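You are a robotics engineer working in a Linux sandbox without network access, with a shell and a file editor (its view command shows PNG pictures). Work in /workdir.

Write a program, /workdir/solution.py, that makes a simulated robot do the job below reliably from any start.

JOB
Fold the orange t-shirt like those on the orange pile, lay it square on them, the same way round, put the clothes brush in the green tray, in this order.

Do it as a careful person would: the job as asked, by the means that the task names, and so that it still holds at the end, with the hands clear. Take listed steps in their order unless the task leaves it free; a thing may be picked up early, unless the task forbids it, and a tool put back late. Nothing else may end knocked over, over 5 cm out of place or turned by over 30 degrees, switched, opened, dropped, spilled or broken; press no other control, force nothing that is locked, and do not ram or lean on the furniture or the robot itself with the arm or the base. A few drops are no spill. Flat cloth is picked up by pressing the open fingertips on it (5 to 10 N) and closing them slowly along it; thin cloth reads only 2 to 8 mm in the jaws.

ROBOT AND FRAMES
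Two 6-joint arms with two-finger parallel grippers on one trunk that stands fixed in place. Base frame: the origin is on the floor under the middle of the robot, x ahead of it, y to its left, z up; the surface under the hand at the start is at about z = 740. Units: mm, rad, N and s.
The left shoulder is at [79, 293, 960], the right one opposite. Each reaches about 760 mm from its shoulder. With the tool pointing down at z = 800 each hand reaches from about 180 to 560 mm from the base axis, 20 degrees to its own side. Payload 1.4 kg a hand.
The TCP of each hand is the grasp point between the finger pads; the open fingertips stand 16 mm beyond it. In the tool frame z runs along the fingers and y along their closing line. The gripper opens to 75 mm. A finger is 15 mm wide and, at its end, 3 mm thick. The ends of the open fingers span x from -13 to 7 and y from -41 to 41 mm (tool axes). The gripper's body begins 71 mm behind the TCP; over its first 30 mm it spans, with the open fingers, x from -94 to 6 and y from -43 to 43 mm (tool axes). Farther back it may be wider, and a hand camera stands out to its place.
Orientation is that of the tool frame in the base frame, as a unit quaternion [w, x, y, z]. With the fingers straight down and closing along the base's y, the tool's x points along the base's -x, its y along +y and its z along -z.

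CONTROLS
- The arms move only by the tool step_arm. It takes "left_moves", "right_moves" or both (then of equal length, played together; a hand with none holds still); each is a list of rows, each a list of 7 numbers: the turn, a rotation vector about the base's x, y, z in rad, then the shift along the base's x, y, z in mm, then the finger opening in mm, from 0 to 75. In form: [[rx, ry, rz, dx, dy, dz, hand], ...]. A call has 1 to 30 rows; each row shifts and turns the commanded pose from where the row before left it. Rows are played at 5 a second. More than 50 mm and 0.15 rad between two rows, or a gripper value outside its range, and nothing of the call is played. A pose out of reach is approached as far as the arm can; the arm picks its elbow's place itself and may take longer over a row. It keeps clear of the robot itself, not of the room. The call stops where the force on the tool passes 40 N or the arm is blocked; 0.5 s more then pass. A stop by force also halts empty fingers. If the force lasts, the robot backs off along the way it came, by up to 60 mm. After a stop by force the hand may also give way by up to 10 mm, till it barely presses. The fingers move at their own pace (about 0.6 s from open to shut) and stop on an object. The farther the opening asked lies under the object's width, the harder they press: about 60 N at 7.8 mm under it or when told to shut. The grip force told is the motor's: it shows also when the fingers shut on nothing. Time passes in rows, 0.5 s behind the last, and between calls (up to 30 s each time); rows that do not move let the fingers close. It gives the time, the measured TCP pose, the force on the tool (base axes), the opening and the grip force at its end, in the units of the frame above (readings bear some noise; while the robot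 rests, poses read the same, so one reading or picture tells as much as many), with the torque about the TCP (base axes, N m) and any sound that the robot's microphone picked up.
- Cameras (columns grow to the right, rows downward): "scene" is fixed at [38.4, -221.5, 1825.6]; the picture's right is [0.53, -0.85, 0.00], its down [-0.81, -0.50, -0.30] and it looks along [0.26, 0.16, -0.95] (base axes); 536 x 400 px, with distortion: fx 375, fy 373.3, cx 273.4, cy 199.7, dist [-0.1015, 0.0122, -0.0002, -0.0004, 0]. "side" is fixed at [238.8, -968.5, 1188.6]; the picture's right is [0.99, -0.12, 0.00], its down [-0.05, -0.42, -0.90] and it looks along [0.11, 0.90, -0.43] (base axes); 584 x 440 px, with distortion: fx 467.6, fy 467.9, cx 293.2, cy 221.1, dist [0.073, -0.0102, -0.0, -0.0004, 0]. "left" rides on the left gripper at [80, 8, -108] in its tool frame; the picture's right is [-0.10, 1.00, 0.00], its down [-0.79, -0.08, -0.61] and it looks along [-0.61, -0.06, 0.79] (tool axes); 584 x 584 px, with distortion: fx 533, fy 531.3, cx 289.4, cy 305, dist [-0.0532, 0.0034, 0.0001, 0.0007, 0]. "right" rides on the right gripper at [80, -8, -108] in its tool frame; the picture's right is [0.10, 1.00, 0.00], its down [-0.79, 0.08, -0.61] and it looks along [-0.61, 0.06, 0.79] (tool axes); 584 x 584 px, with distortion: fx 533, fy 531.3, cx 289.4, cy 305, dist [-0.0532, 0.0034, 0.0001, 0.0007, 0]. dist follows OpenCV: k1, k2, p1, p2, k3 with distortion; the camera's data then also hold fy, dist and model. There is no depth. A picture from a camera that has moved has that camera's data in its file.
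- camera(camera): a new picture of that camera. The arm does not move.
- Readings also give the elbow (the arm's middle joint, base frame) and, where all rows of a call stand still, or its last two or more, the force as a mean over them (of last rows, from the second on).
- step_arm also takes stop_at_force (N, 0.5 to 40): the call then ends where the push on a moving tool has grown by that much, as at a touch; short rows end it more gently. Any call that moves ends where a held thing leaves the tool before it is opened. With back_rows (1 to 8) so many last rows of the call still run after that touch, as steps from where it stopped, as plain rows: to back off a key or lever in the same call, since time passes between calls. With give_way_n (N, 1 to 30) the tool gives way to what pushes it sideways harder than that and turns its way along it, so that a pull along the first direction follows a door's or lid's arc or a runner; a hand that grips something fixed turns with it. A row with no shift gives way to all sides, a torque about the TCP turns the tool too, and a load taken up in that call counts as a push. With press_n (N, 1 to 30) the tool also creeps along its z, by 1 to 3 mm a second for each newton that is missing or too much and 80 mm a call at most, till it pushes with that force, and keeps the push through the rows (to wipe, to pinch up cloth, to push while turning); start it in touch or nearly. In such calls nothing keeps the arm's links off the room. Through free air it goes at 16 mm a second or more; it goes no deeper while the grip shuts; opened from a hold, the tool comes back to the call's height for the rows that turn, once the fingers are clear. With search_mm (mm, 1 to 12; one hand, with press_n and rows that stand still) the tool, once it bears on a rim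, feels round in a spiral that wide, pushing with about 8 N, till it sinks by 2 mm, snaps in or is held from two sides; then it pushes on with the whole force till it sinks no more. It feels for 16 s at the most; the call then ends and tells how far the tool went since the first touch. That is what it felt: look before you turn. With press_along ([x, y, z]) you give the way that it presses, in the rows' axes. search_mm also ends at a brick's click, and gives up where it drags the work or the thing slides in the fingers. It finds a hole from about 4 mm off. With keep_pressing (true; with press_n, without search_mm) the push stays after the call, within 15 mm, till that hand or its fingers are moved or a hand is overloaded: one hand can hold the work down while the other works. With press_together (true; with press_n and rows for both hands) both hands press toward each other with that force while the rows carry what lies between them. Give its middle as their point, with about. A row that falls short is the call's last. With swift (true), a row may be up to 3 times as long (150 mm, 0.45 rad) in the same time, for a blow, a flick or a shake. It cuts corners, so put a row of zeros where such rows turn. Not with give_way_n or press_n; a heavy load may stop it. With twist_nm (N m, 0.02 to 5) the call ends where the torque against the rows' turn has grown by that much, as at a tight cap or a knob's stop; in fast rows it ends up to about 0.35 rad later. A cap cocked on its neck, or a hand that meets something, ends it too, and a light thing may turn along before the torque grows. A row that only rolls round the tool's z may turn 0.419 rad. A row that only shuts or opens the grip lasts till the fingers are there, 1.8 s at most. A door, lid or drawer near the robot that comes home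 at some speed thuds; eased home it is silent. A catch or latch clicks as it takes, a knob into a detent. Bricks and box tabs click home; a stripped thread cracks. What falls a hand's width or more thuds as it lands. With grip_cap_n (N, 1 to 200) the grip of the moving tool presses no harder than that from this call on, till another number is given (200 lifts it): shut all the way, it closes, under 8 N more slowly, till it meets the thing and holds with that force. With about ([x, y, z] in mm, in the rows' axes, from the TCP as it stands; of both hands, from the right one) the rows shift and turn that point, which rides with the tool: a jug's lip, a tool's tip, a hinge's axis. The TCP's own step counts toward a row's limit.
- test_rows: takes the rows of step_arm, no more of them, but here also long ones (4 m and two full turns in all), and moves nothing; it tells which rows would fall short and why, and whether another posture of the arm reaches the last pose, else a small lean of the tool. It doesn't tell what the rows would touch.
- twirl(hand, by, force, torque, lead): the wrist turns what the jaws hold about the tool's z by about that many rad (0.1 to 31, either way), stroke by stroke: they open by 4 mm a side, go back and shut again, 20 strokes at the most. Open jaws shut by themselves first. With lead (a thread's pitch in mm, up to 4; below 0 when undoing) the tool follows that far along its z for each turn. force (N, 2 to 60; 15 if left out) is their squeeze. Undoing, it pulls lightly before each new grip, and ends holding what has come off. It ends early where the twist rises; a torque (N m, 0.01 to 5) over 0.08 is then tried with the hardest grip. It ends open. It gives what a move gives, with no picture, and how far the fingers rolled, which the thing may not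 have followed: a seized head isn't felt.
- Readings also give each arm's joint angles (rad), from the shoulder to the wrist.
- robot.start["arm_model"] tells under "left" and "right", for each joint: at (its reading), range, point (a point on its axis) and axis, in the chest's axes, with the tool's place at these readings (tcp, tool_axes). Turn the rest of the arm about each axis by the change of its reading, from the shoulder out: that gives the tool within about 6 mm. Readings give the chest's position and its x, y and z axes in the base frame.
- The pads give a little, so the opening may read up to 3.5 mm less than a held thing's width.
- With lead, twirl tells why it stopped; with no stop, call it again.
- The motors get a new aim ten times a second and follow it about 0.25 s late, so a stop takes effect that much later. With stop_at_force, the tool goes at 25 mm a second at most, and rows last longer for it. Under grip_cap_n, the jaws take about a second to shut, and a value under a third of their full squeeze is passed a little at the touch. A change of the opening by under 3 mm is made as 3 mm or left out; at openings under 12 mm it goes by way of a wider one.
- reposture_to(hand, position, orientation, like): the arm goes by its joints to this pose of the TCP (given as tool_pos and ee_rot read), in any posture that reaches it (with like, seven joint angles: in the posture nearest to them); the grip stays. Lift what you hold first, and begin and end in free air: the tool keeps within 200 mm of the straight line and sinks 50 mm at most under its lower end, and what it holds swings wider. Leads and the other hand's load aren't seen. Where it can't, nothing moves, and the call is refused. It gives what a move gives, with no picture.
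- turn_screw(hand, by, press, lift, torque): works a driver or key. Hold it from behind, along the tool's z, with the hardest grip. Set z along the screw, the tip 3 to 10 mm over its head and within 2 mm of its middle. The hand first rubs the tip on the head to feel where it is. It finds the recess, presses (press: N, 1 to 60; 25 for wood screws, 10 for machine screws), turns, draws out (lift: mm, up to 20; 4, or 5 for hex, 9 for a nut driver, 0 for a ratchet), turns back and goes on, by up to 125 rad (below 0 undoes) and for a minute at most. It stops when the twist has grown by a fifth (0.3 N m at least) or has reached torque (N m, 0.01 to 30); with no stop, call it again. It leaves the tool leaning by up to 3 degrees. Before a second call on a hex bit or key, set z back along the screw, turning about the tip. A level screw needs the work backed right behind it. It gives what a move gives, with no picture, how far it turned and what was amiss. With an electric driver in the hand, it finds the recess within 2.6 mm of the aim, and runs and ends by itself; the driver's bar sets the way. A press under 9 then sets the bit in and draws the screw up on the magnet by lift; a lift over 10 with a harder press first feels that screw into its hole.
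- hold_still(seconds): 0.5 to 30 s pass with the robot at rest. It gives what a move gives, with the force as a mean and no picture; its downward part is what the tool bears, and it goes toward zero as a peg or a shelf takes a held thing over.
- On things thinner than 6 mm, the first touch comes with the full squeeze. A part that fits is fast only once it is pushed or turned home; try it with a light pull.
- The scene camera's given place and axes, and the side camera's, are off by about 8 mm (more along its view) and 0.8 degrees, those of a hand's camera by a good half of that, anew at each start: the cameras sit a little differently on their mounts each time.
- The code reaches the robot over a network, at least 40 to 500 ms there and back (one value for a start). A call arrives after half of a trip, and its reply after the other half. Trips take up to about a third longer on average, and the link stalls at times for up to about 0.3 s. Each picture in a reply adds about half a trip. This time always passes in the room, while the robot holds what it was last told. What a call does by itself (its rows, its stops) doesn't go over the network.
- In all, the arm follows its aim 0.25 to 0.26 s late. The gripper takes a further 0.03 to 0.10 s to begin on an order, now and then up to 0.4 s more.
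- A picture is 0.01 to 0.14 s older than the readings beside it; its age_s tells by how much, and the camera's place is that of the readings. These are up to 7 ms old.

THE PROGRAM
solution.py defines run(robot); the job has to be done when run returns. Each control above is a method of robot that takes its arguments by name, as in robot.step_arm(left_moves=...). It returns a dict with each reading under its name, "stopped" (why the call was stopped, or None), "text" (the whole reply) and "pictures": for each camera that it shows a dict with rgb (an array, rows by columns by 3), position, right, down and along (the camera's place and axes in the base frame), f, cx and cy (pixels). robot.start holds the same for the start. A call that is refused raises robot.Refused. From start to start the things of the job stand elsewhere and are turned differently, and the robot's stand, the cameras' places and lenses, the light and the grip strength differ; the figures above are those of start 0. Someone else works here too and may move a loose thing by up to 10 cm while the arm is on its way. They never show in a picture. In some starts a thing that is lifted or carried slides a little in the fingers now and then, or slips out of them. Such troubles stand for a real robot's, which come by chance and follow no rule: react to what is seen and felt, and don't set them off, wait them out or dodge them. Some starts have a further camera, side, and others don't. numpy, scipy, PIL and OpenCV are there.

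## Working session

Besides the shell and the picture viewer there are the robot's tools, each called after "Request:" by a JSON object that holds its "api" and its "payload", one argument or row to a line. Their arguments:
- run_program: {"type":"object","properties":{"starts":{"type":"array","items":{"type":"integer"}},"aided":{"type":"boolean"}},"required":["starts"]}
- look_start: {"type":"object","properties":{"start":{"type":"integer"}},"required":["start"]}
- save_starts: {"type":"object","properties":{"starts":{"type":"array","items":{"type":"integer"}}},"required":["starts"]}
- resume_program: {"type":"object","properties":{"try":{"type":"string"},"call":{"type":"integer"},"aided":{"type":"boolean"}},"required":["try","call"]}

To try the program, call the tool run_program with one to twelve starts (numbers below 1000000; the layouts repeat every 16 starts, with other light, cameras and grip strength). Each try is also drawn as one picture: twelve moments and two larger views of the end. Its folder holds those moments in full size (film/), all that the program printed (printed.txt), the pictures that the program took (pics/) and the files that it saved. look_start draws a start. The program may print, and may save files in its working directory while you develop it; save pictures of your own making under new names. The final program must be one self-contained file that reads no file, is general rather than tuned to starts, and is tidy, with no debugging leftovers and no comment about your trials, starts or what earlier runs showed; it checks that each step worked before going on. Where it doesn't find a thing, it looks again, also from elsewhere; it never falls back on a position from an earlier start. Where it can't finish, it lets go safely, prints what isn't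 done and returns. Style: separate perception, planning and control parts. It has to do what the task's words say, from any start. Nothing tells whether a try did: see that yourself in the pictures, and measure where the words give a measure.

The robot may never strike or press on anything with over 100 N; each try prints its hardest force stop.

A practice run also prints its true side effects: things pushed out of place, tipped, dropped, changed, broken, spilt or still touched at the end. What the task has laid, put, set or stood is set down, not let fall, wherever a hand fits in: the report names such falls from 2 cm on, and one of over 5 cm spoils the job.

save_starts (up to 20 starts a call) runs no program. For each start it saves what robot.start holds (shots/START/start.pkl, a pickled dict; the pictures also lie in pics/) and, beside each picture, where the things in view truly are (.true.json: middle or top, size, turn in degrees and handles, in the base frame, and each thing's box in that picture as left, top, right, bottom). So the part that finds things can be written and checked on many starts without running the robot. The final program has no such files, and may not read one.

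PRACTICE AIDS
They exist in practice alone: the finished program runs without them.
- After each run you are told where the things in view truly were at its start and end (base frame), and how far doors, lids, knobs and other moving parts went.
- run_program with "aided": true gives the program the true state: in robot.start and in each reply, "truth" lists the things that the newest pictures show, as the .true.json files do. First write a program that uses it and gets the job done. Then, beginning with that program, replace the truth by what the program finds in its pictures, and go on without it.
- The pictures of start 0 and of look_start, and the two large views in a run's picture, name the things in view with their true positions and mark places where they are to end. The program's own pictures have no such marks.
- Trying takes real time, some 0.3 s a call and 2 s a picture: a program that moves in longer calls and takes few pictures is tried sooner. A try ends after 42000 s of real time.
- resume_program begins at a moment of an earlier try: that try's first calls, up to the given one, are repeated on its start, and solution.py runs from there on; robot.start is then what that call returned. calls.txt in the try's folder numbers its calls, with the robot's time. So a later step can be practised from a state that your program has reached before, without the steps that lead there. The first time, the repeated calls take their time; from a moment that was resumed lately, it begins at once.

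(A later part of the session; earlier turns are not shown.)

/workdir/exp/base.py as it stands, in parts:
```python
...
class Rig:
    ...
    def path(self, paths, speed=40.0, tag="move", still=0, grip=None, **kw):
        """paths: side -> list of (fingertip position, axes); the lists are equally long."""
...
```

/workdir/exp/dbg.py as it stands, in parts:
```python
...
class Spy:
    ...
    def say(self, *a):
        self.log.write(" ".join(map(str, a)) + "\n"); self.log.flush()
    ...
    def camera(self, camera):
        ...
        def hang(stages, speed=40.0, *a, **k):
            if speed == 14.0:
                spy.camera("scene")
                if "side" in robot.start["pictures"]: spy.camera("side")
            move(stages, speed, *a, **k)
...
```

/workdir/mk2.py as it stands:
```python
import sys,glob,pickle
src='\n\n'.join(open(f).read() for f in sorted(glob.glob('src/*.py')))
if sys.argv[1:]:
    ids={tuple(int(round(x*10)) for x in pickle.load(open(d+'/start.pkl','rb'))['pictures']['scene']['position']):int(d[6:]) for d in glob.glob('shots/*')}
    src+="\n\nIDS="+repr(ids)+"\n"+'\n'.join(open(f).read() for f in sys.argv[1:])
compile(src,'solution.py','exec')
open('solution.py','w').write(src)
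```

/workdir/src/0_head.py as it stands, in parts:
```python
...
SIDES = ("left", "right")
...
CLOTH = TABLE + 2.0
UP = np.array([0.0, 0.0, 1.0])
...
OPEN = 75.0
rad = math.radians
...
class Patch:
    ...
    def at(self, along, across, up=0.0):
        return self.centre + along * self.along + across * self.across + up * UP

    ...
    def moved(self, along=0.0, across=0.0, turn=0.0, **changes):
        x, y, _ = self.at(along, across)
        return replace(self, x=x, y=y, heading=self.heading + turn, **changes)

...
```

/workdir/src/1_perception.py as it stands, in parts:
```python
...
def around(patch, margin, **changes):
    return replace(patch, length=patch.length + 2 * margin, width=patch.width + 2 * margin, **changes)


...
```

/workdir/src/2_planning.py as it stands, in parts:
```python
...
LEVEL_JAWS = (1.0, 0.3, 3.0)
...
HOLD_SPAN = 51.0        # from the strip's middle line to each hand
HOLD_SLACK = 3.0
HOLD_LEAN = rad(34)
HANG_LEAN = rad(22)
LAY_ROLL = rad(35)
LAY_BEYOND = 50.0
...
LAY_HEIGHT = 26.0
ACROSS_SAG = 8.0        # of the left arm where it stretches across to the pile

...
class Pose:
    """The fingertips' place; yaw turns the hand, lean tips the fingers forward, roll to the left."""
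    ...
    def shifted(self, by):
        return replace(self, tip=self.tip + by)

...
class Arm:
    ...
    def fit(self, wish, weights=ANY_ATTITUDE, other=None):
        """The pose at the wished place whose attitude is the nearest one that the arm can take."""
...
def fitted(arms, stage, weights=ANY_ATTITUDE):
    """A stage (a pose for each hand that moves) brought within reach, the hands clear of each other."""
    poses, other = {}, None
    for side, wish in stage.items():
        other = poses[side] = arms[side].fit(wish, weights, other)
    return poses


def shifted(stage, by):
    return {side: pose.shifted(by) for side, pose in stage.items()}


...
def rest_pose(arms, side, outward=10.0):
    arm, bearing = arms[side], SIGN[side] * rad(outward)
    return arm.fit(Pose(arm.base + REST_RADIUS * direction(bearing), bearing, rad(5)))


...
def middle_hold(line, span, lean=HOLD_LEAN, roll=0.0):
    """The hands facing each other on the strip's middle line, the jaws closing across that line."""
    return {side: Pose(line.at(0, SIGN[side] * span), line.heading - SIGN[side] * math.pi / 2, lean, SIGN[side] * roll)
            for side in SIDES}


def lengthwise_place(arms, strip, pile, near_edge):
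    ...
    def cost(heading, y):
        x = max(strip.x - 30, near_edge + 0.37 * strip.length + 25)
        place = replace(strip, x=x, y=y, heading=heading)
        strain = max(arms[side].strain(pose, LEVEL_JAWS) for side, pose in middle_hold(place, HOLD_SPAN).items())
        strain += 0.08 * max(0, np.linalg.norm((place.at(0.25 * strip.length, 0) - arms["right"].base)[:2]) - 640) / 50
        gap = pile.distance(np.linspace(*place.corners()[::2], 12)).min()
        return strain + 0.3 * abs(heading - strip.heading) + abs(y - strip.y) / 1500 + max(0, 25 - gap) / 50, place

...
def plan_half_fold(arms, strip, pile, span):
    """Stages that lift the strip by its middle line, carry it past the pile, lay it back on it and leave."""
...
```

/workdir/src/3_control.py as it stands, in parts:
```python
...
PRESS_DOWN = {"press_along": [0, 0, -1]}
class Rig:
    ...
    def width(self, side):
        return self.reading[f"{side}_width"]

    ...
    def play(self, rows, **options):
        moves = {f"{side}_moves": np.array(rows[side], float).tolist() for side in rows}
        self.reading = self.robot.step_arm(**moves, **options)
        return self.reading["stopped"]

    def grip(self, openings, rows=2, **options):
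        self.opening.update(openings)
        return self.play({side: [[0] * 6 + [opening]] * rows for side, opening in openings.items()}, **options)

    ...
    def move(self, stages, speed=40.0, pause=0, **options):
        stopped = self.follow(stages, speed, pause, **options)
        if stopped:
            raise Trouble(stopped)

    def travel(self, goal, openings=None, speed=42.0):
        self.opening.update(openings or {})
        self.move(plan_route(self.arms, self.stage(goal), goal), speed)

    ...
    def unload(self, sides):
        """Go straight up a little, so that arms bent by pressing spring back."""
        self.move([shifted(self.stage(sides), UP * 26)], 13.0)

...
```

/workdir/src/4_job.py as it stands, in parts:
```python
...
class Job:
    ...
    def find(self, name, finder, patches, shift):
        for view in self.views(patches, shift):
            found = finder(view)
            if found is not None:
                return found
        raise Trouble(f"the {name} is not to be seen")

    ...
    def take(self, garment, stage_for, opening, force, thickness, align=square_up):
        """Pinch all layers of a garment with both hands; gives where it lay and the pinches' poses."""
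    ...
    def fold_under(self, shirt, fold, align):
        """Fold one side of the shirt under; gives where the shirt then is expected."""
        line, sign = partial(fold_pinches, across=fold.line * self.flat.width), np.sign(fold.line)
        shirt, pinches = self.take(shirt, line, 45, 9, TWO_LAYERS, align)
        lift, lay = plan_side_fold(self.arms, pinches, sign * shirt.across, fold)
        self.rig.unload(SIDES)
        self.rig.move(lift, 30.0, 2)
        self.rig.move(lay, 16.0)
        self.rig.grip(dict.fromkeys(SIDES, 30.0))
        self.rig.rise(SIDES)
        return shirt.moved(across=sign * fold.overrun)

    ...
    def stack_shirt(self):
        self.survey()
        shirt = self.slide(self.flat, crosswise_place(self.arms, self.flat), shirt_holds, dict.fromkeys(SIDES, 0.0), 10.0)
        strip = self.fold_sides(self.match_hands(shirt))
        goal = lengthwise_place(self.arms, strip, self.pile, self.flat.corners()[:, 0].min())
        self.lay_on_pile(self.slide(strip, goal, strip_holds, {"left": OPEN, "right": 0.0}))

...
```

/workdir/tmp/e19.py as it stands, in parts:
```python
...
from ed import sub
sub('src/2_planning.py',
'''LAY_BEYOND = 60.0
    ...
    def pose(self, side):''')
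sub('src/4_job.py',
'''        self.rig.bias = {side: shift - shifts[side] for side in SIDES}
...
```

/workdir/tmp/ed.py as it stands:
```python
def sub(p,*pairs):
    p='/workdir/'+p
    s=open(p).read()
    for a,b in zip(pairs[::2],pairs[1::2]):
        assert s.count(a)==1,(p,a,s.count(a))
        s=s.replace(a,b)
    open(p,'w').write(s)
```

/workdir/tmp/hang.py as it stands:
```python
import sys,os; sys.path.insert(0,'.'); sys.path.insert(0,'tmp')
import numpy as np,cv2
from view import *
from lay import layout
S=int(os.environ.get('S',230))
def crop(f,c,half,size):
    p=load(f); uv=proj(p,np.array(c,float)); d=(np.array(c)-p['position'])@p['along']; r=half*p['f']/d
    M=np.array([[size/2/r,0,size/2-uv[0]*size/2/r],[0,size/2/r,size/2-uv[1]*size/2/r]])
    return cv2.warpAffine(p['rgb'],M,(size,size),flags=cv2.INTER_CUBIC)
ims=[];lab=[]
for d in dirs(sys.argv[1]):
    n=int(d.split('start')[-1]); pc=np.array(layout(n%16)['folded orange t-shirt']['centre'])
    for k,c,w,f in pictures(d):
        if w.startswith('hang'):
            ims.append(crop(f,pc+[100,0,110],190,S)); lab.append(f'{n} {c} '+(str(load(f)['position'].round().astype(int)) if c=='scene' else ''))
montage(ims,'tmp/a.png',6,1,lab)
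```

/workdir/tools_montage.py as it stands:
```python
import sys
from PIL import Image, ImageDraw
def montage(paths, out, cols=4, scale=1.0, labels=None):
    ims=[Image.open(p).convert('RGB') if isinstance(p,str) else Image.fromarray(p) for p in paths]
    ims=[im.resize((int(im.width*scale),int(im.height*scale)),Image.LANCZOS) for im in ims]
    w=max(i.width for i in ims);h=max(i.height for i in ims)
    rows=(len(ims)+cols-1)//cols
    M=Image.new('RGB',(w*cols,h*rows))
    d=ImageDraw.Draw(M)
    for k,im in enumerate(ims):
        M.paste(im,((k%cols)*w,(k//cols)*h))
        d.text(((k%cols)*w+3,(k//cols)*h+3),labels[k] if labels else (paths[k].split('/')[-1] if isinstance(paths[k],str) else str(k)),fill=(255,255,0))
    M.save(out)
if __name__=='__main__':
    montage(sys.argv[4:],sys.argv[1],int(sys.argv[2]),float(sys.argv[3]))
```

View /workdir/tmp/a.png

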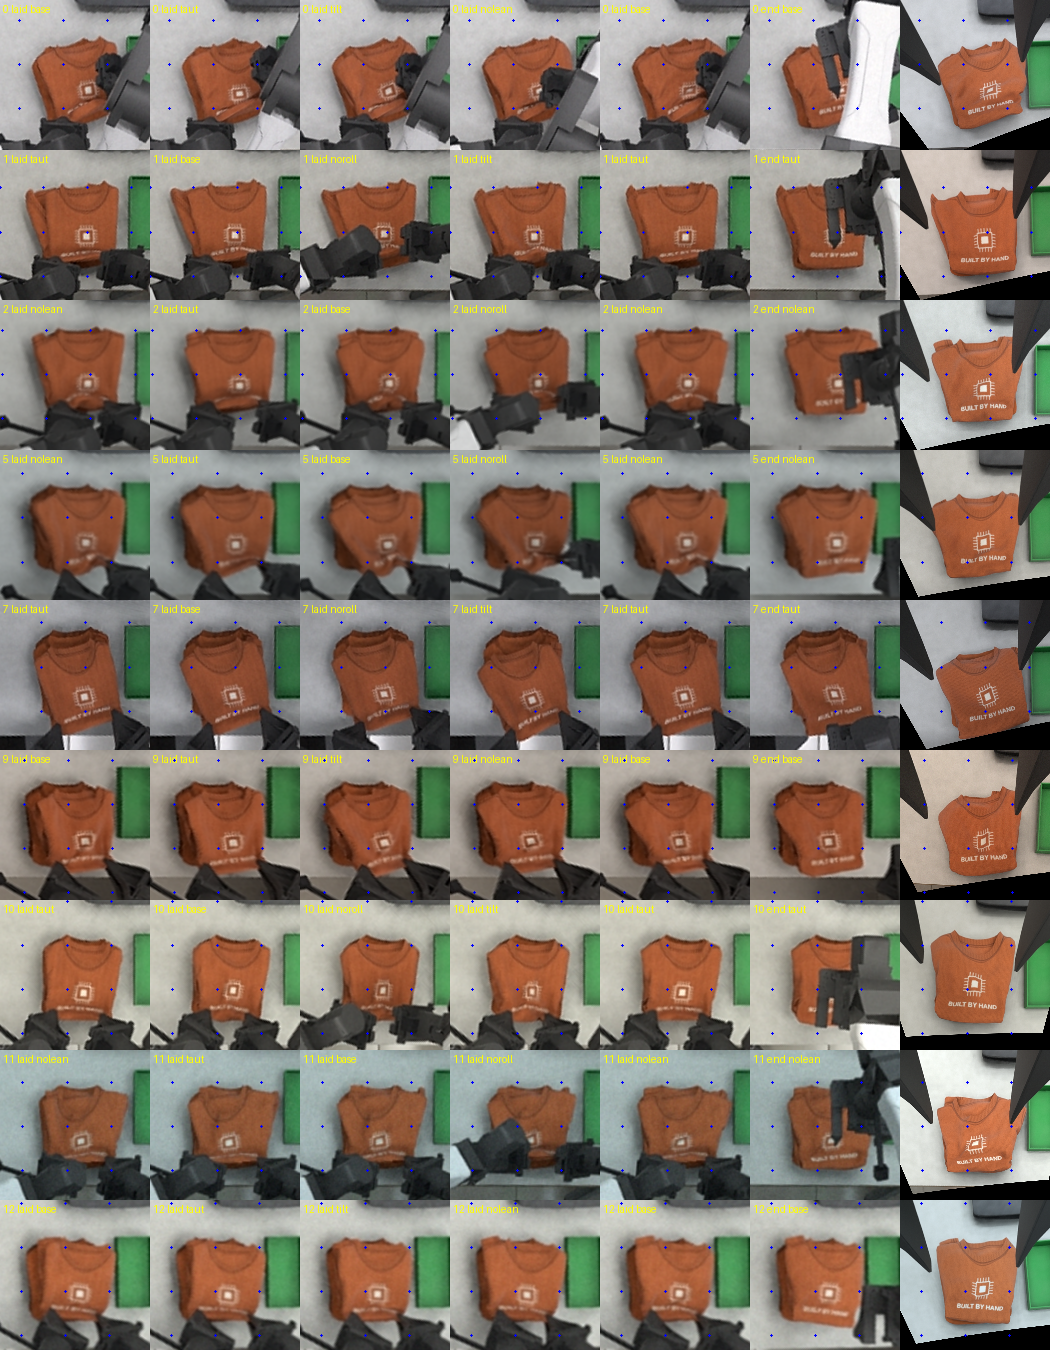

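```bash
cd /workdir
python3 an.py 20 | grep -v "o1.0\|END\|o0.7\|o0.6" | cut -c1-170; for n in 3 6 4 8; do grep "slide<slide\|press<slide\|rise<slide" runs/019_start$n/log.txt | tail -5 | cut -c1-200 | sed 's/<slide<stack_shirt//; s/cpu=[0-9.]*//'; done
```

```text
== 0 calr z775 3,-1 
   -94d 384x150 hem -195,22,-186,-15 cuff 99,51,114,-52 neck 185,-4 z768 o0.47 
   -27d 377x162 hem -193,45,-187,-25 cuff 102,53,111,-54 neck 183,-8 z770 o0.5 | pile e=-6,-5 1d 183x168 z772 P 6.2/6.9 z747/740 NOTE(left hand out of reach, approached a
== 1 calr z776 -7,1 
   -93d 386x144 hem -198,19,-192,-4 cuff 103,28,107,-54 neck 180,-3 z769 o0.47 
   -23d 386x145 hem -199,24,-193,-1 cuff 104,34,107,-49 neck 182,1 z766 o0.48 | pile e=-6,-5 0d 183x167 z773 P 5.0/7.0 z747/745 
== 2 calr z776 -17,12 
   -97d 382x150 hem -192,43,-192,-32 cuff 90,41,122,-49 neck 182,-2 z768 o0.48 
   -26d 383x158 hem -187,74,-193,-38 cuff 91,42,122,-44 neck 181,1 z768 o0.51 | pile e=-4,-7 -0d 188x167 z773 P 6.4/6.6 z742/751 
== 5 calr z775 6,6 
   -96d 384x150 hem -189,27,-191,-20 cuff 98,62,123,-44 neck 185,-3 z769 o0.48 
   -24d 380x158 hem -190,35,-188,-26 cuff 102,61,119,-46 neck 184,-10 z768 o0.5 | pile e=-3,-5 0d 186x165 z772 P 4.7/6.6 z741/746 
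== 7 calr z776 3,-7 
   -96d 386x158 hem -187,30,-184,-32 cuff 96,3,123,-48 neck 187,-3 z764 o0.49 
   -26d 379x164 hem -190,38,-179,-43 cuff 90,2,114,-49 neck 181,-13 z766 o0.5 | pile e=-2,-10 0d 187x171 z773 P 5.2/6.2 z745/740 
== 9 calr z776 -3,-8 
   -94d 382x152 hem -195,46,-190,-16 cuff 106,73,115,-19 neck 180,-2 z768 o0.48 
   -23d 380x159 hem -189,68,-189,-24 cuff 107,74,119,-26 neck 184,-1 z769 o0.5 | pile e=-5,-8 -0d 185x163 z773 P 5.2/6.2 z744/745 
== 10 calr z775 3,10 
   -95d 380x152 hem -188,29,-188,-18 cuff 84,35,122,-15 neck 186,-1 z769 o0.48 
   -24d 380x155 hem -187,26,-189,-25 cuff 89,32,122,-21 neck 185,-11 z767 o0.5 | pile e=-5,-5 -0d 187x168 z772 P 6.5/6.8 z745/750 
== 11 calr z774 -8,7 
   -95d 379x144 hem -189,15,-191,-16 cuff 90,53,99,-29 neck 179,-2 z776 o0.47 
   -23d 379x146 hem -185,21,-189,-7 cuff 94,58,101,-24 neck 182,-0 z772 o0.47 | pile e=-5,-8 -1d 183x169 z771 STOP(pinch) P 3.3/5.5 z747/745 P 5.5 z748 
== 12 calr z774 9,-11 
   -94d 380x141 hem -200,27,-191,-9 cuff 103,36,107,-56 neck 180,2 z766 o0.46 
   -25d 382x146 hem -194,45,-190,-10 cuff 109,37,112,-53 neck 186,3 z767 o0.48 | pile e=-5,-6 1d 185x164 z771 P 7.4/6.7 z747/745 NOTE(right hand out of reach, approached 
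[65] slide t=166.8  | l1 [534 355 747] [-99  10   0] F=[4 0 1] w=75.0 | r1 [488 110 755] [-1 26  6] F=[-8 -8  7] w=0.0
[66] grip<press<slide t=168.9  | l7 [533 356 740] [-99  10   0] F=[-4 -1  6] w=75.0 | r7 [488 110 755] [-1 26  6] F=[-6 -6  7] w=0.0
[67] grip<press<slide t=170.2  | l3 [533 356 740] [-99  10   0] F=[-3 -1  7] w=75.0 | r3 [487 110 755] [-1 26  6] F=[-7 -6  5] w=0.0
[68] slide t=175.9  | l25 [402 204 740] [-21  10   1] F=[1 2 8] w=74.8 | r25 [625 114 758] [ 76  42 -31] F=[-3 -2  5] w=0.0
[69] rise<slide t=177.2  | l3 [399 204 806] [-21  10   0] F=[ 0  2 -3] w=75.0 | r3 [619 109 815] [ 76  41 -30] F=[ 8  6 -1] w=0.0
[63] slide t=157.0  | l1 [513 223 748] [-91  10   0] F=[ 4 -2 -1] w=75.0 | r1 [508 -29 748] [-6 11  0] F=[-7 -4  1] w=0.0
[64] grip<press<slide t=159.2  | l7 [513 223 743] [-91  10   0] F=[-2 -1  5] w=75.0 | r7 [508 -28 744] [-6 11  0] F=[ 1 -1  7] w=0.0
[65] grip<press<slide t=160.6  | l3 [513 223 742] [-91  10   0] F=[2 0 6] w=75.0 | r3 [508 -28 744] [-6 11  0] F=[0 1 7] w=0.0
[66] slide t=164.9  | l18 [401 131 744] [-21  10   1] F=[0 2 7] w=74.8 | r18 [625  35 741] [64 42 -9] F=[-4 -2  4] w=0.0
[67] rise<slide t=166.2  | l3 [401 130 810] [-21  10   1] F=[ 1 -2 -3] w=75.0 | r3 [621  33 799] [64 42 -8] F=[-5 -3 -2] w=0.0
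[59] slide t=146.7  | l1 [511  99 748] [-95  10   0] F=[ 4 -2  6] w=74.5 | r1 [ 495 -123  749] [-20  10   0] F=[1 1 1] w=0.0
[60] grip<press<slide t=148.9  | l7 [511  99 748] [-95  10   0] F=[-2  0  6] w=74.5 | r7 [ 495 -123  745] [-20  10   0] F=[ 0 -1  6] w=0.0
[61] grip<press<slide t=150.3  | l3 [511 100 748] [-95  10   0] F=[-1  0  6] w=74.5 | r3 [ 495 -123  745] [-21  10   0] F=[3 2 8] w=0.0
[62] slide t=154.7  | l18 [398  17 750] [-11  10   1] F=[-1  4  5] w=74.5 | r18 [639 -16 750] [63 39 -9] F=[3 0 6] w=0.0
[63] rise<slide t=156.1  | l3 [399  16 814] [-11  10   0] F=[ 0  1 -2] w=74.5 | r3 [637 -18 811] [63 40 -9] F=[ 1  1 -2] w=0.0
[60] slide t=165.2  | l1 [442 164 749] [-94  10   0] F=[0 1 2] w=74.6 | r1 [420 -70 748] [-6 10  0] F=[-5 -2  4] w=0.0
[61] grip<press<slide t=167.4  | l7 [442 164 745] [-94  10   0] F=[-1  2  8] w=74.6 | r7 [420 -70 748] [-6 10  0] F=[-1 -1  7] w=0.0
[62] grip<press<slide t=168.9  | l3 [442 163 745] [-94  10   0] F=[ 1 -1  7] w=74.6 | r3 [420 -70 748] [-6 10  0] F=[-1  1  7] w=0.0
[63] slide t=174.9  | l26 [265  76 745] [-22 -11  -4] F=[0 2 5] w=74.6 | r26 [487 -14 748] [68  8 -1] F=[2 1 7] w=0.0
[64] rise<slide t=176.4  | l3 [265  68 810] [-22 -11  -6] F=[ 0  0 -3] w=74.6 | r3 [489  -7 811] [69 12 -1] F=[ 7  5 -1] w=0.0
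```

```bash
cd /workdir && S=190 N=2 K=2 LAST=1 python3 v3.py 20 1,5,7,9,11,2
```

```text
(no output)
```

View /workdir/tmp/a.png

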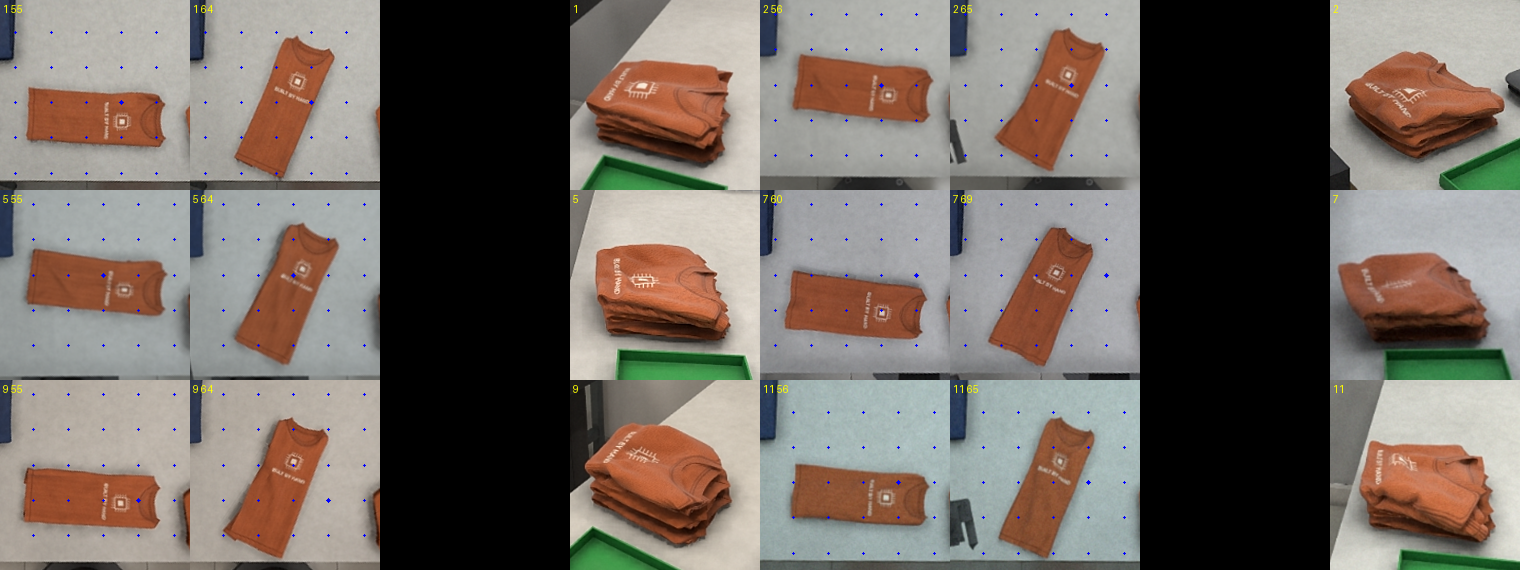

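```bash
cd /workdir && cat > tmp/e21.py <<'E'
import sys; sys.path.insert(0,'tmp')
from ed import sub
sub('src/2_planning.py',
'HOLD_SLACK = 3.0','HOLD_SLACK = -4.0',
'HANG_LEAN = rad(22)','HANG_LEAN = rad(25)',
'LAY_ROLL = rad(35)','LAY_ROLL = rad(18)',
'ACROSS_SAG = 8.0 ','SLIDE_LAG = rad(6)\nACROSS_SAG = 5.0 ',
'near_edge + 0.37 * strip.length + 25)','near_edge + 0.37 * strip.length + 5)',
'''        strain = max(arms[side].strain(pose, LEVEL_JAWS) for side, pose in middle_hold(place, HOLD_SPAN).items())
''','''        hold = middle_hold(place.moved(turn=-SLIDE_LAG), HOLD_SPAN)
        strain = max(arms[side].strain(pose, LEVEL_JAWS) for side, pose in hold.items())
''')
sub('src/4_job.py','self.take(shirt, line, 45, 9,','self.take(shirt, line, 50, 10,')
E
python3 tmp/e21.py; python3 tmp/t_plan.py 4 6 3 9 0 8 7 11 | grep -v fold | cut -c1-200
cat > exp/v6.py <<'E'
def vary(sid, spy):
    V = {"A": (68, 10, 5), "B": (75, 16, 5), "C": (68, 10, 3), "D": (68, 6, 5), "E": (75, 16, 3)}
    order = ["ABCDA", "BADEB", "CDBAE", "DEACB"][[0, 1, 2, 3, 5, 6, 7, 9, 11, 12, 13, 15].index(sid) % 4]
    def lay_on_pile(self, strip):
        rig = self.rig
        self.pile = self.find("pile", partial(find_pile, guess=self.pile), [around(strip, 40), self.pile], self.pile_shift)
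        stage = fitted(self.arms, middle_hold(replace(strip, z=CLOTH + 5), HOLD_SPAN), LEVEL_JAWS)
        rig.travel(shifted(stage, UP * 30), dict.fromkeys(SIDES, float(V[order[0]][0])))
        rig.move([shifted(stage, UP * 5)])
        for i, name in enumerate(order):
            opening, force, step = V[name]
            if i:
                rig.play({side: [[0] * 6 + [w] for w in [*np.arange(14, opening, 8), opening, opening]] for side in SIDES}, press_n=6, **PRESS_DOWN)
                if i == 1: spy.camera("side")
            widths = [opening, *np.arange(opening, 0, -step), 0, 0, 0]
            for _ in range(4):
                if not rig.play({side: [[0] * 6 + [w] for w in widths] for side in SIDES}, press_n=force, **PRESS_DOWN):
                    break
                widths = [w for w in widths if w < max(map(rig.width, SIDES)) or w == 0]
            spy.say("PINCH", name, rig.width("left"), rig.width("right"))
        rig.opening.update(dict.fromkeys(SIDES, 0.0))
        rig.unload(SIDES)
        lift, carry, lay, leave = plan_half_fold(self.arms, strip, self.pile, HOLD_SPAN - HOLD_SLACK)
        rig.move(lift, 25.0)
        rig.move(carry, 22.0, 3)
        spy.say("CYCLE hang new"); spy.camera("scene")
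        rig.move(lay, 14.0)
        spy.say("CYCLE laid new"); spy.camera("scene")
        rig.grip(dict.fromkeys(SIDES, 30.0))
        rig.move(leave, 20.0)
        p = self.pile
        rig.travel({"left": rest_pose(self.arms, "left"), "right": self.arms["right"].fit(Pose(p.at(-85, -8, 215), p.heading, rad(-15)))}, {"right": OPEN})
        spy.say("CYCLE end new"); spy.camera("scene"); spy.camera("right")
    Job.lay_on_pile = lay_on_pile

def main(spy):
    Job(spy).stack_shirt()
E
sed -i 's/if i == 1: spy.camera("side")/if i == 1 and "side" in spy.start["pictures"]: spy.camera("side")/' exp/v6.py
python3 mk2.py exp/dbg.py exp/v6.py
```

```text
4 (577,-15,-178.1d,381x296) cw (532,-30,-90.0d,381x296) slide 8 [-59  42  17] [-29  10   0] [28 10  0] [58 24 -5]
   lw (532,-30,0.0d,381x150) 8 [-90  10   0] [-24  10   0] [ 0 10  0] [65 35 -8] hold [-90  34   0] [90 34  0]
   half [8, 6, 7, 8] beyond 80 [-90  59   0] [90 59  0] [-68  86  65] [ 80  49 -21] [-86  47  28] [82 34  6] cpu 1.7
6 (577,85,-178.1d,381x296) cw (532,70,-90.0d,381x296) slide 8 [-49  40  10] [-19  10   0] [39 10  0] [69 31 -9]
   lw (532,70,-10.0d,381x150) 8 [-90  10   0] [-10  11   0] [-10  10   0] [ 69  42 -14] hold [-100   34    0] [80 34  0]
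   half [8, 7, 7, 8] beyond 120 [-98  59  12] [80 59  0] [-76  74  65] [ 81  59 -24] [-98  43  18] [ 82  43 -18] cpu 1.3
3 (577,185,-178.1d,381x296) cw (532,170,-90.0d,381x296) slide 8 [-38  37   8] [-9 15  3] [50 10  0] [ 77  41 -15]
   lw (532,80,-10.0d,381x150) 8 [-90  10   0] [-6 24  5] [-10  10   0] [ 73  42 -18] hold [-100   34    0] [80 34  0]
   half [8, 8, 8, 47] beyond 149 [-97  59  13] [80 59  0] [-84  61  36] [ 91  58 -32] [-86  43  18] [ 94  43 -18] cpu 1.2
9 (577,135,-178.1d,381x296) cw (532,120,-90.0d,381x296) slide 8 [-43  38   9] [-14  10   0] [44 10  0] [ 73  36 -11]
   lw (532,60,-10.0d,381x150) 8 [-90  10   0] [-9 17  3] [-10  10   0] [ 70  42 -13] hold [-100   34    0] [80 34  0]
   half [8, 8, 8, 35] beyond 149 [-98  59  12] [80 59  0] [-86  61  33] [ 91  58 -27] [-87  43  18] [ 93  43 -18] cpu 1.3
0 (477,35,-178.1d,381x296) cw (507,20,-90.0d,381x296) slide 8 [-57  19   3] [-21  10   0] [31 10  0] [67 21 -5]
   lw (452,20,-20.0d,381x150) 8 [-90  10   0] [-7 10  0] [-20  10   0] [63 19 -2] hold [-110   34    0] [70 34  0]
   half [8, 8, 7, 8] beyond 149 [-108   59    9] [70 59  0] [-76  60  22] [ 87  49 -17] [-76  43  18] [92 32 29] cpu 0.9
8 (427,35,-178.1d,381x296) cw (457,20,-90.0d,381x296) slide 7 [-58  10   0] [-18   0  -1] [30 10  0] [70 11  0]
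   lw (402,20,-20.0d,381x150) 7 [-90  10   0] [-4 10  0] [-20 -10  -2] [66 10  0] hold [-110   34    0] [70 34  0]
   half [8, 8, 8, 7] beyond 150 [-109   59    4] [70 59  0] [-92  61  32] [ 77  53 -11] [-93  43  18] [78 33 10] cpu 0.6
7 (477,185,-178.1d,381x296) cw (432,170,-90.0d,381x296) slide 8 [-37  14   1] [-3 10  0] [51 10  0] [85 22 -5]
   lw (432,140,-20.0d,381x150) 8 [-90  10   0] [ 7 10  0] [-20   4  -1] [77 32 -6] hold [-110   34    0] [70 34  0]
   half [8, 8, 8, 38] beyond 150 [-104   50   16] [70 59  0] [-83  59  18] [ 96  59 -18] [-83  43  18] [ 97  43 -18] cpu 0.8
11 (527,135,-178.1d,381x296) cw (482,120,-90.0d,381x296) slide 8 [-44  26   5] [-11  10   0] [44 10  0] [77 25 -7]
   lw (482,120,-20.0d,381x150) 8 [-90  10   0] [ 1 10  0] [-20  10   0] [71 38 -7] hold [-110   34    0] [70 34  0]
   half [8, 8, 8, 33] beyond 150 [-103   55   19] [70 59  0] [-89  60  21] [ 90  58 -18] [-89  43  18] [ 91  43 -18] cpu 0.9
```

Request:
{"api": "run_program", "payload": {
  "starts": [0,1,2,3,5,6,7,9,11,12,13,15],
  "aided": true
}}

```text
start 0: the program ran to its end; ended at 310 s after 90 calls; force stops 0; side effects: none; picture: runs/021_start0/film.png
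truly, at the start (base frame, mm): orange shop t-shirt middle [462.0, 35.0, 742.0], its own corners (two of the hem, then the upper outer ends) [[672.0, -109.0, 742.0], [662.0, 192.0, 743.0], [353.0, 261.0, 743.0], [369.0, -199.0, 743.0]], the middle of its top edge [282.0, 29.0, 742.0], 100% lying open; clothes brush middle [363.0, 385.0, 755.0], turned -51.0 degrees; green tray top [405.0, -495.0, 744.0], turned -90.0 degrees; folded orange t-shirt middle [377.0, -326.0, 770.0], turned -76.0 degrees; folded orange t-shirt middle [384.0, -327.0, 750.0], turned -78.0 degrees
truly, at the end (base frame, mm): orange shop t-shirt middle [351.0, -349.0, 794.0], its own corners (two of the hem, then the upper outer ends) [[430.0, -299.0, 789.0], [455.0, -359.0, 788.0], [382.0, -298.0, 792.0], [392.0, -402.0, 799.0]], the middle of its top edge [445.0, -338.0, 789.0], 27% lying open; clothes brush middle [363.0, 385.0, 755.0], turned -51.0 degrees; green tray top [405.0, -495.0, 744.0], turned -90.0 degrees; folded orange t-shirt middle [377.0, -326.0, 770.0], turned -76.0 degrees; folded orange t-shirt middle [384.0, -327.0, 750.0], turned -78.0 degrees; green tray middle [405.0, -495.0, 750.0], turned -90.0 degrees

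start 1: the program ran to its end; ended at 272 s after 89 calls; force stops 0; side effects: none; picture: runs/021_start1/film.png
truly, at the start (base frame, mm): orange shop t-shirt middle [512.0, 85.0, 742.0], its own corners (two of the hem, then the upper outer ends) [[722.0, -59.0, 742.0], [712.0, 242.0, 743.0], [403.0, 311.0, 743.0], [419.0, -149.0, 743.0]], the middle of its top edge [332.0, 79.0, 742.0], 100% lying open; clothes brush middle [454.0, 418.0, 755.0], turned 132.0 degrees; green tray top [455.0, -445.0, 744.0], turned -90.0 degrees; folded orange t-shirt middle [416.0, -271.0, 770.0], turned -83.0 degrees; folded orange t-shirt middle [424.0, -273.0, 750.0], turned -86.0 degrees; green tray middle [455.0, -445.0, 750.0], turned -90.0 degrees
truly, at the end (base frame, mm): orange shop t-shirt middle [399.0, -279.0, 793.0], its own corners (two of the hem, then the upper outer ends) [[492.0, -192.0, 793.0], [501.0, -300.0, 790.0], [435.0, -245.0, 786.0], [432.0, -337.0, 800.0]], the middle of its top edge [489.0, -279.0, 789.0], 28% lying open; clothes brush middle [454.0, 418.0, 755.0], turned 132.0 degrees; green tray top [455.0, -445.0, 744.0], turned -90.0 degrees; folded orange t-shirt middle [416.0, -271.0, 770.0], turned -83.0 degrees; folded orange t-shirt middle [424.0, -273.0, 750.0], turned -86.0 degrees; green tray middle [455.0, -445.0, 750.0], turned -90.0 degrees

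start 2: the program ran to its end; ended at 277 s after 90 calls; force stops 0; side effects: none; picture: runs/021_start2/film.png
truly, at the start (base frame, mm): orange shop t-shirt middle [462.0, 85.0, 742.0], its own corners (two of the hem, then the upper outer ends) [[672.0, -59.0, 742.0], [662.0, 242.0, 743.0], [353.0, 311.0, 743.0], [369.0, -149.0, 743.0]], the middle of its top edge [282.0, 79.0, 742.0], 100% lying open; clothes brush middle [437.0, 406.0, 755.0], turned -51.0 degrees; green tray top [405.0, -445.0, 744.0], turned -90.0 degrees; folded orange t-shirt middle [399.0, -264.0, 770.0], turned -84.0 degrees; folded orange t-shirt middle [406.0, -268.0, 750.0], turned -87.0 degrees
truly, at the end (base frame, mm): orange shop t-shirt middle [378.0, -271.0, 792.0], its own corners (two of the hem, then the upper outer ends) [[455.0, -157.0, 781.0], [480.0, -272.0, 792.0], [387.0, -274.0, 802.0], [409.0, -329.0, 799.0]], the middle of its top edge [474.0, -298.0, 794.0], 30% lying open; clothes brush middle [437.0, 406.0, 755.0], turned -51.0 degrees; green tray top [405.0, -445.0, 744.0], turned -90.0 degrees; folded orange t-shirt middle [399.0, -265.0, 770.0], turned -84.0 degrees; folded orange t-shirt middle [406.0, -268.0, 750.0], turned -87.0 degrees; green tray middle [405.0, -445.0, 750.0], turned -90.0 degrees

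start 3: the program ran to its end; ended at 259 s after 82 calls; force stops 1, the hardest at 43 N; side effects: shop tee is still touched; picture: runs/021_start3/film.png
truly, at the start (base frame, mm): orange shop t-shirt middle [562.0, 185.0, 742.0], its own corners (two of the hem, then the upper outer ends) [[772.0, 41.0, 742.0], [762.0, 342.0, 743.0], [453.0, 411.0, 743.0], [469.0, -49.0, 743.0]], the middle of its top edge [382.0, 179.0, 742.0], 100% lying open; clothes brush middle [480.0, 567.0, 755.0], turned -38.0 degrees; green tray top [505.0, -345.0, 744.0], turned -90.0 degrees; folded orange t-shirt middle [496.0, -166.0, 770.0], turned -86.0 degrees; folded orange t-shirt middle [503.0, -171.0, 750.0], turned -88.0 degrees; green tray middle [505.0, -345.0, 750.0], turned -90.0 degrees
truly, at the end (base frame, mm): orange shop t-shirt middle [504.0, 121.0, 809.0], its own corners (two of the hem, then the upper outer ends) [[438.0, 201.0, 742.0], [422.0, 109.0, 741.0], [500.0, 137.0, 741.0], [517.0, 62.0, 783.0]], the middle of its top edge [579.0, 110.0, 742.0], 19% lying open; clothes brush middle [480.0, 567.0, 755.0], turned -38.0 degrees; green tray top [505.0, -345.0, 744.0], turned -90.0 degrees; folded orange t-shirt middle [496.0, -166.0, 770.0], turned -86.0 degrees; folded orange t-shirt middle [503.0, -171.0, 750.0], turned -88.0 degrees
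Traceback (most recent call last):
  File "solution.py", line 1112, in run
    (globals().get("main") or _run)(spy)
    ~~~~~~~~~~~~~~~~~~~~~~~~~~~~~~~^^^^^
  File "solution.py", line 1155, in main
    Job(spy).stack_shirt()
    ~~~~~~~~~~~~~~~~~~~~^^
  File "solution.py", line 957, in stack_shirt
    self.lay_on_pile(self.slide(strip, goal, strip_holds, {"left": OPEN, "right": 0.0}))
    ~~~~~~~~~~~~~~~~^^^^^^^^^^^^^^^^^^^^^^^^^^^^^^^^^^^^^^^^^^^^^^^^^^^^^^^^^^^^^^^^^^^^
  File "solution.py", line 1142, in lay_on_pile
    rig.move(lift, 25.0)
    ~~~~~~~~^^^^^^^^^^^^
  File "solution.py", line 754, in move
    raise Trouble(stopped)
<run_path>.Trouble: stopped in row 9 (right hand): the force on the tool passed its limit at 43 N (the readings are from after the stop) (hand on the other arm); the commanded pose is now the measured one

start 5: the program ran to its end; ended at 259 s after 89 calls; force stops 0; side effects: none; picture: runs/021_start5/film.png
truly, at the start (base frame, mm): orange shop t-shirt middle [462.0, 35.0, 742.0], its own corners (two of the hem, then the upper outer ends) [[672.0, -109.0, 742.0], [662.0, 192.0, 743.0], [353.0, 261.0, 743.0], [369.0, -199.0, 743.0]], the middle of its top edge [282.0, 29.0, 742.0], 100% lying open; clothes brush middle [415.0, 429.0, 755.0], turned -62.0 degrees; green tray top [405.0, -495.0, 744.0], turned -90.0 degrees; folded orange t-shirt middle [384.0, -318.0, 770.0], turned -87.0 degrees; folded orange t-shirt middle [391.0, -324.0, 750.0], turned -90.0 degrees; green tray middle [405.0, -495.0, 750.0], turned -90.0 degrees
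truly, at the end (base frame, mm): orange shop t-shirt middle [368.0, -331.0, 793.0], its own corners (two of the hem, then the upper outer ends) [[452.0, -258.0, 787.0], [460.0, -396.0, 789.0], [426.0, -303.0, 786.0], [410.0, -367.0, 796.0]], the middle of its top edge [462.0, -335.0, 782.0], 28% lying open; clothes brush middle [415.0, 429.0, 755.0], turned -62.0 degrees; green tray top [405.0, -495.0, 744.0], turned -90.0 degrees; folded orange t-shirt middle [384.0, -318.0, 770.0], turned -87.0 degrees; folded orange t-shirt middle [391.0, -324.0, 750.0], turned -90.0 degrees; green tray middle [405.0, -495.0, 750.0], turned -90.0 degrees

start 6: the program ran to its end; ended at 280 s after 92 calls; force stops 0; side effects: none; picture: runs/021_start6/film.png
truly, at the start (base frame, mm): orange shop t-shirt middle [562.0, 85.0, 742.0], its own corners (two of the hem, then the upper outer ends) [[772.0, -59.0, 742.0], [762.0, 242.0, 743.0], [453.0, 311.0, 743.0], [469.0, -149.0, 743.0]], the middle of its top edge [382.0, 79.0, 742.0], 100% lying open; clothes brush middle [483.0, 399.0, 755.0], turned 127.0 degrees; green tray top [505.0, -445.0, 744.0], turned -90.0 degrees; folded orange t-shirt middle [495.0, -268.0, 770.0], turned -98.0 degrees; folded orange t-shirt middle [498.0, -275.0, 750.0], turned -100.0 degrees; green tray middle [505.0, -445.0, 750.0], turned -90.0 degrees
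truly, at the end (base frame, mm): orange shop t-shirt middle [477.0, -278.0, 796.0], its own corners (two of the hem, then the upper outer ends) [[574.0, -233.0, 788.0], [533.0, -344.0, 788.0], [519.0, -269.0, 786.0], [523.0, -323.0, 804.0]], the middle of its top edge [579.0, -282.0, 782.0], 27% lying open; clothes brush middle [483.0, 399.0, 755.0], turned 127.0 degrees; green tray top [505.0, -445.0, 744.0], turned -90.0 degrees; folded orange t-shirt middle [494.0, -268.0, 770.0], turned -98.0 degrees; folded orange t-shirt middle [498.0, -275.0, 750.0], turned -100.0 degrees; green tray middle [505.0, -445.0, 750.0], turned -90.0 degrees

start 7: the program ran to its end; ended at 277 s after 90 calls; force stops 0; side effects: none; picture: runs/021_start7/film.png
truly, at the start (base frame, mm): orange shop t-shirt middle [462.0, 185.0, 742.0], its own corners (two of the hem, then the upper outer ends) [[672.0, 41.0, 742.0], [662.0, 342.0, 743.0], [353.0, 411.0, 743.0], [369.0, -49.0, 743.0]], the middle of its top edge [282.0, 179.0, 742.0], 100% lying open; clothes brush middle [413.0, 521.0, 755.0], turned 136.0 degrees; green tray top [405.0, -345.0, 744.0], turned -90.0 degrees; folded orange t-shirt middle [382.0, -177.0, 770.0], turned -83.0 degrees; folded orange t-shirt middle [389.0, -180.0, 750.0], turned -85.0 degrees; green tray middle [405.0, -345.0, 750.0], turned -90.0 degrees
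truly, at the end (base frame, mm): orange shop t-shirt middle [353.0, -201.0, 794.0], its own corners (two of the hem, then the upper outer ends) [[427.0, -115.0, 787.0], [459.0, -212.0, 791.0], [397.0, -192.0, 787.0], [383.0, -258.0, 796.0]], the middle of its top edge [446.0, -198.0, 793.0], 29% lying open; clothes brush middle [413.0, 521.0, 755.0], turned 136.0 degrees; green tray top [405.0, -345.0, 744.0], turned -90.0 degrees; folded orange t-shirt middle [382.0, -177.0, 770.0], turned -83.0 degrees; folded orange t-shirt middle [389.0, -180.0, 750.0], turned -85.0 degrees; green tray middle [405.0, -345.0, 750.0], turned -90.0 degrees

start 9: the program ran to its end; ended at 297 s after 92 calls; force stops 0; side effects: none; picture: runs/021_start9/film.png
truly, at the start (base frame, mm): orange shop t-shirt middle [562.0, 135.0, 742.0], its own corners (two of the hem, then the upper outer ends) [[772.0, -9.0, 742.0], [762.0, 292.0, 743.0], [453.0, 361.0, 743.0], [469.0, -99.0, 743.0]], the middle of its top edge [382.0, 129.0, 742.0], 100% lying open; clothes brush middle [456.0, 459.0, 755.0], turned 80.0 degrees; green tray top [505.0, -395.0, 744.0], turned -90.0 degrees; folded orange t-shirt middle [454.0, -214.0, 770.0], turned -87.0 degrees; folded orange t-shirt middle [461.0, -221.0, 750.0], turned -89.0 degrees; green tray middle [505.0, -395.0, 750.0], turned -90.0 degrees
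truly, at the end (base frame, mm): orange shop t-shirt middle [431.0, -223.0, 794.0], its own corners (two of the hem, then the upper outer ends) [[521.0, -138.0, 790.0], [529.0, -262.0, 786.0], [482.0, -202.0, 792.0], [475.0, -249.0, 798.0]], the middle of its top edge [522.0, -217.0, 782.0], 28% lying open; clothes brush middle [456.0, 459.0, 755.0], turned 80.0 degrees; green tray top [505.0, -395.0, 744.0], turned -90.0 degrees; folded orange t-shirt middle [453.0, -215.0, 770.0], turned -87.0 degrees; folded orange t-shirt middle [461.0, -221.0, 750.0], turned -89.0 degrees; green tray middle [505.0, -395.0, 750.0], turned -90.0 degrees

start 11: the program ran to its end; ended at 281 s after 94 calls; force stops 0; side effects: none; picture: runs/021_start11/film.png
truly, at the start (base frame, mm): orange shop t-shirt middle [512.0, 135.0, 742.0], its own corners (two of the hem, then the upper outer ends) [[722.0, -9.0, 742.0], [712.0, 292.0, 743.0], [403.0, 361.0, 743.0], [419.0, -99.0, 743.0]], the middle of its top edge [332.0, 129.0, 742.0], 100% lying open; clothes brush middle [484.0, 485.0, 755.0], turned 75.0 degrees; green tray top [455.0, -395.0, 744.0], turned -90.0 degrees; folded orange t-shirt middle [404.0, -218.0, 770.0], turned -89.0 degrees; folded orange t-shirt middle [411.0, -224.0, 750.0], turned -92.0 degrees
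truly, at the end (base frame, mm): orange shop t-shirt middle [390.0, -227.0, 793.0], its own corners (two of the hem, then the upper outer ends) [[485.0, -165.0, 791.0], [484.0, -265.0, 789.0], [437.0, -232.0, 788.0], [442.0, -238.0, 802.0]], the middle of its top edge [479.0, -250.0, 789.0], 30% lying open; clothes brush middle [484.0, 485.0, 755.0], turned 75.0 degrees; green tray top [455.0, -395.0, 744.0], turned -90.0 degrees; folded orange t-shirt middle [404.0, -218.0, 770.0], turned -89.0 degrees; folded orange t-shirt middle [411.0, -224.0, 750.0], turned -92.0 degrees; green tray middle [455.0, -395.0, 750.0], turned -90.0 degrees

start 12: the program ran to its end; ended at 261 s after 91 calls; force stops 0; side effects: none; picture: runs/021_start12/film.png
truly, at the start (base frame, mm): orange shop t-shirt middle [512.0, 35.0, 742.0], its own corners (two of the hem, then the upper outer ends) [[722.0, -109.0, 742.0], [712.0, 192.0, 743.0], [403.0, 261.0, 743.0], [419.0, -199.0, 743.0]], the middle of its top edge [332.0, 29.0, 742.0], 100% lying open; clothes brush middle [461.0, 353.0, 755.0], turned -67.0 degrees; green tray top [455.0, -495.0, 744.0], turned -90.0 degrees; folded orange t-shirt middle [438.0, -321.0, 770.0], turned -89.0 degrees; folded orange t-shirt middle [445.0, -327.0, 750.0], turned -91.0 degrees; green tray middle [455.0, -495.0, 750.0], turned -90.0 degrees
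truly, at the end (base frame, mm): orange shop t-shirt middle [425.0, -325.0, 794.0], its own corners (two of the hem, then the upper outer ends) [[525.0, -282.0, 792.0], [498.0, -412.0, 784.0], [497.0, -315.0, 787.0], [454.0, -364.0, 795.0]], the middle of its top edge [515.0, -325.0, 785.0], 28% lying open; clothes brush middle [461.0, 353.0, 755.0], turned -67.0 degrees; green tray top [455.0, -495.0, 744.0], turned -90.0 degrees; folded orange t-shirt middle [437.0, -317.0, 770.0], turned -91.0 degrees; folded orange t-shirt middle [443.0, -324.0, 750.0], turned -93.0 degrees; green tray middle [455.0, -495.0, 750.0], turned -90.0 degrees

start 13: the program ran to its end; ended at 346 s after 89 calls; force stops 0; side effects: none; picture: runs/021_start13/film.png
truly, at the start (base frame, mm): orange shop t-shirt middle [462.0, 135.0, 742.0], its own corners (two of the hem, then the upper outer ends) [[672.0, -9.0, 742.0], [662.0, 292.0, 743.0], [353.0, 361.0, 743.0], [369.0, -99.0, 743.0]], the middle of its top edge [282.0, 129.0, 742.0], 100% lying open; clothes brush middle [435.0, 542.0, 755.0], turned -17.0 degrees; green tray top [405.0, -395.0, 744.0], turned -90.0 degrees; folded orange t-shirt middle [388.0, -221.0, 770.0], turned -89.0 degrees; folded orange t-shirt middle [395.0, -227.0, 750.0], turned -91.0 degrees
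truly, at the end (base frame, mm): orange shop t-shirt middle [362.0, -244.0, 794.0], its own corners (two of the hem, then the upper outer ends) [[472.0, -201.0, 788.0], [459.0, -293.0, 787.0], [405.0, -231.0, 790.0], [369.0, -282.0, 793.0]], the middle of its top edge [450.0, -255.0, 788.0], 26% lying open; clothes brush middle [435.0, 542.0, 755.0], turned -17.0 degrees; green tray top [405.0, -395.0, 744.0], turned -90.0 degrees; folded orange t-shirt middle [389.0, -221.0, 770.0], turned -89.0 degrees; folded orange t-shirt middle [396.0, -227.0, 750.0], turned -92.0 degrees; green tray middle [405.0, -395.0, 750.0], turned -90.0 degrees

start 15: the program ran to its end; ended at 313 s after 93 calls; force stops 0; side effects: none; picture: runs/021_start15/film.png
truly, at the start (base frame, mm): orange shop t-shirt middle [462.0, -15.0, 742.0], its own corners (two of the hem, then the upper outer ends) [[672.0, -159.0, 742.0], [662.0, 142.0, 743.0], [353.0, 211.0, 743.0], [369.0, -249.0, 743.0]], the middle of its top edge [282.0, -21.0, 742.0], 100% lying open; clothes brush middle [451.0, 314.0, 755.0], turned -77.0 degrees; green tray top [405.0, -545.0, 744.0], turned -90.0 degrees; folded orange t-shirt middle [395.0, -363.0, 770.0], turned -89.0 degrees; folded orange t-shirt middle [402.0, -369.0, 750.0], turned -91.0 degrees; green tray middle [405.0, -545.0, 750.0], turned -90.0 degrees
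truly, at the end (base frame, mm): orange shop t-shirt middle [380.0, -367.0, 793.0], its own corners (two of the hem, then the upper outer ends) [[467.0, -281.0, 790.0], [481.0, -419.0, 788.0], [405.0, -356.0, 785.0], [418.0, -427.0, 802.0]], the middle of its top edge [475.0, -392.0, 786.0], 29% lying open; clothes brush middle [451.0, 314.0, 755.0], turned -77.0 degrees; green tray top [405.0, -545.0, 744.0], turned -90.0 degrees; folded orange t-shirt middle [394.0, -363.0, 770.0], turned -89.0 degrees; folded orange t-shirt middle [402.0, -369.0, 750.0], turned -91.0 degrees; green tray middle [405.0, -545.0, 750.0], turned -90.0 degrees
```

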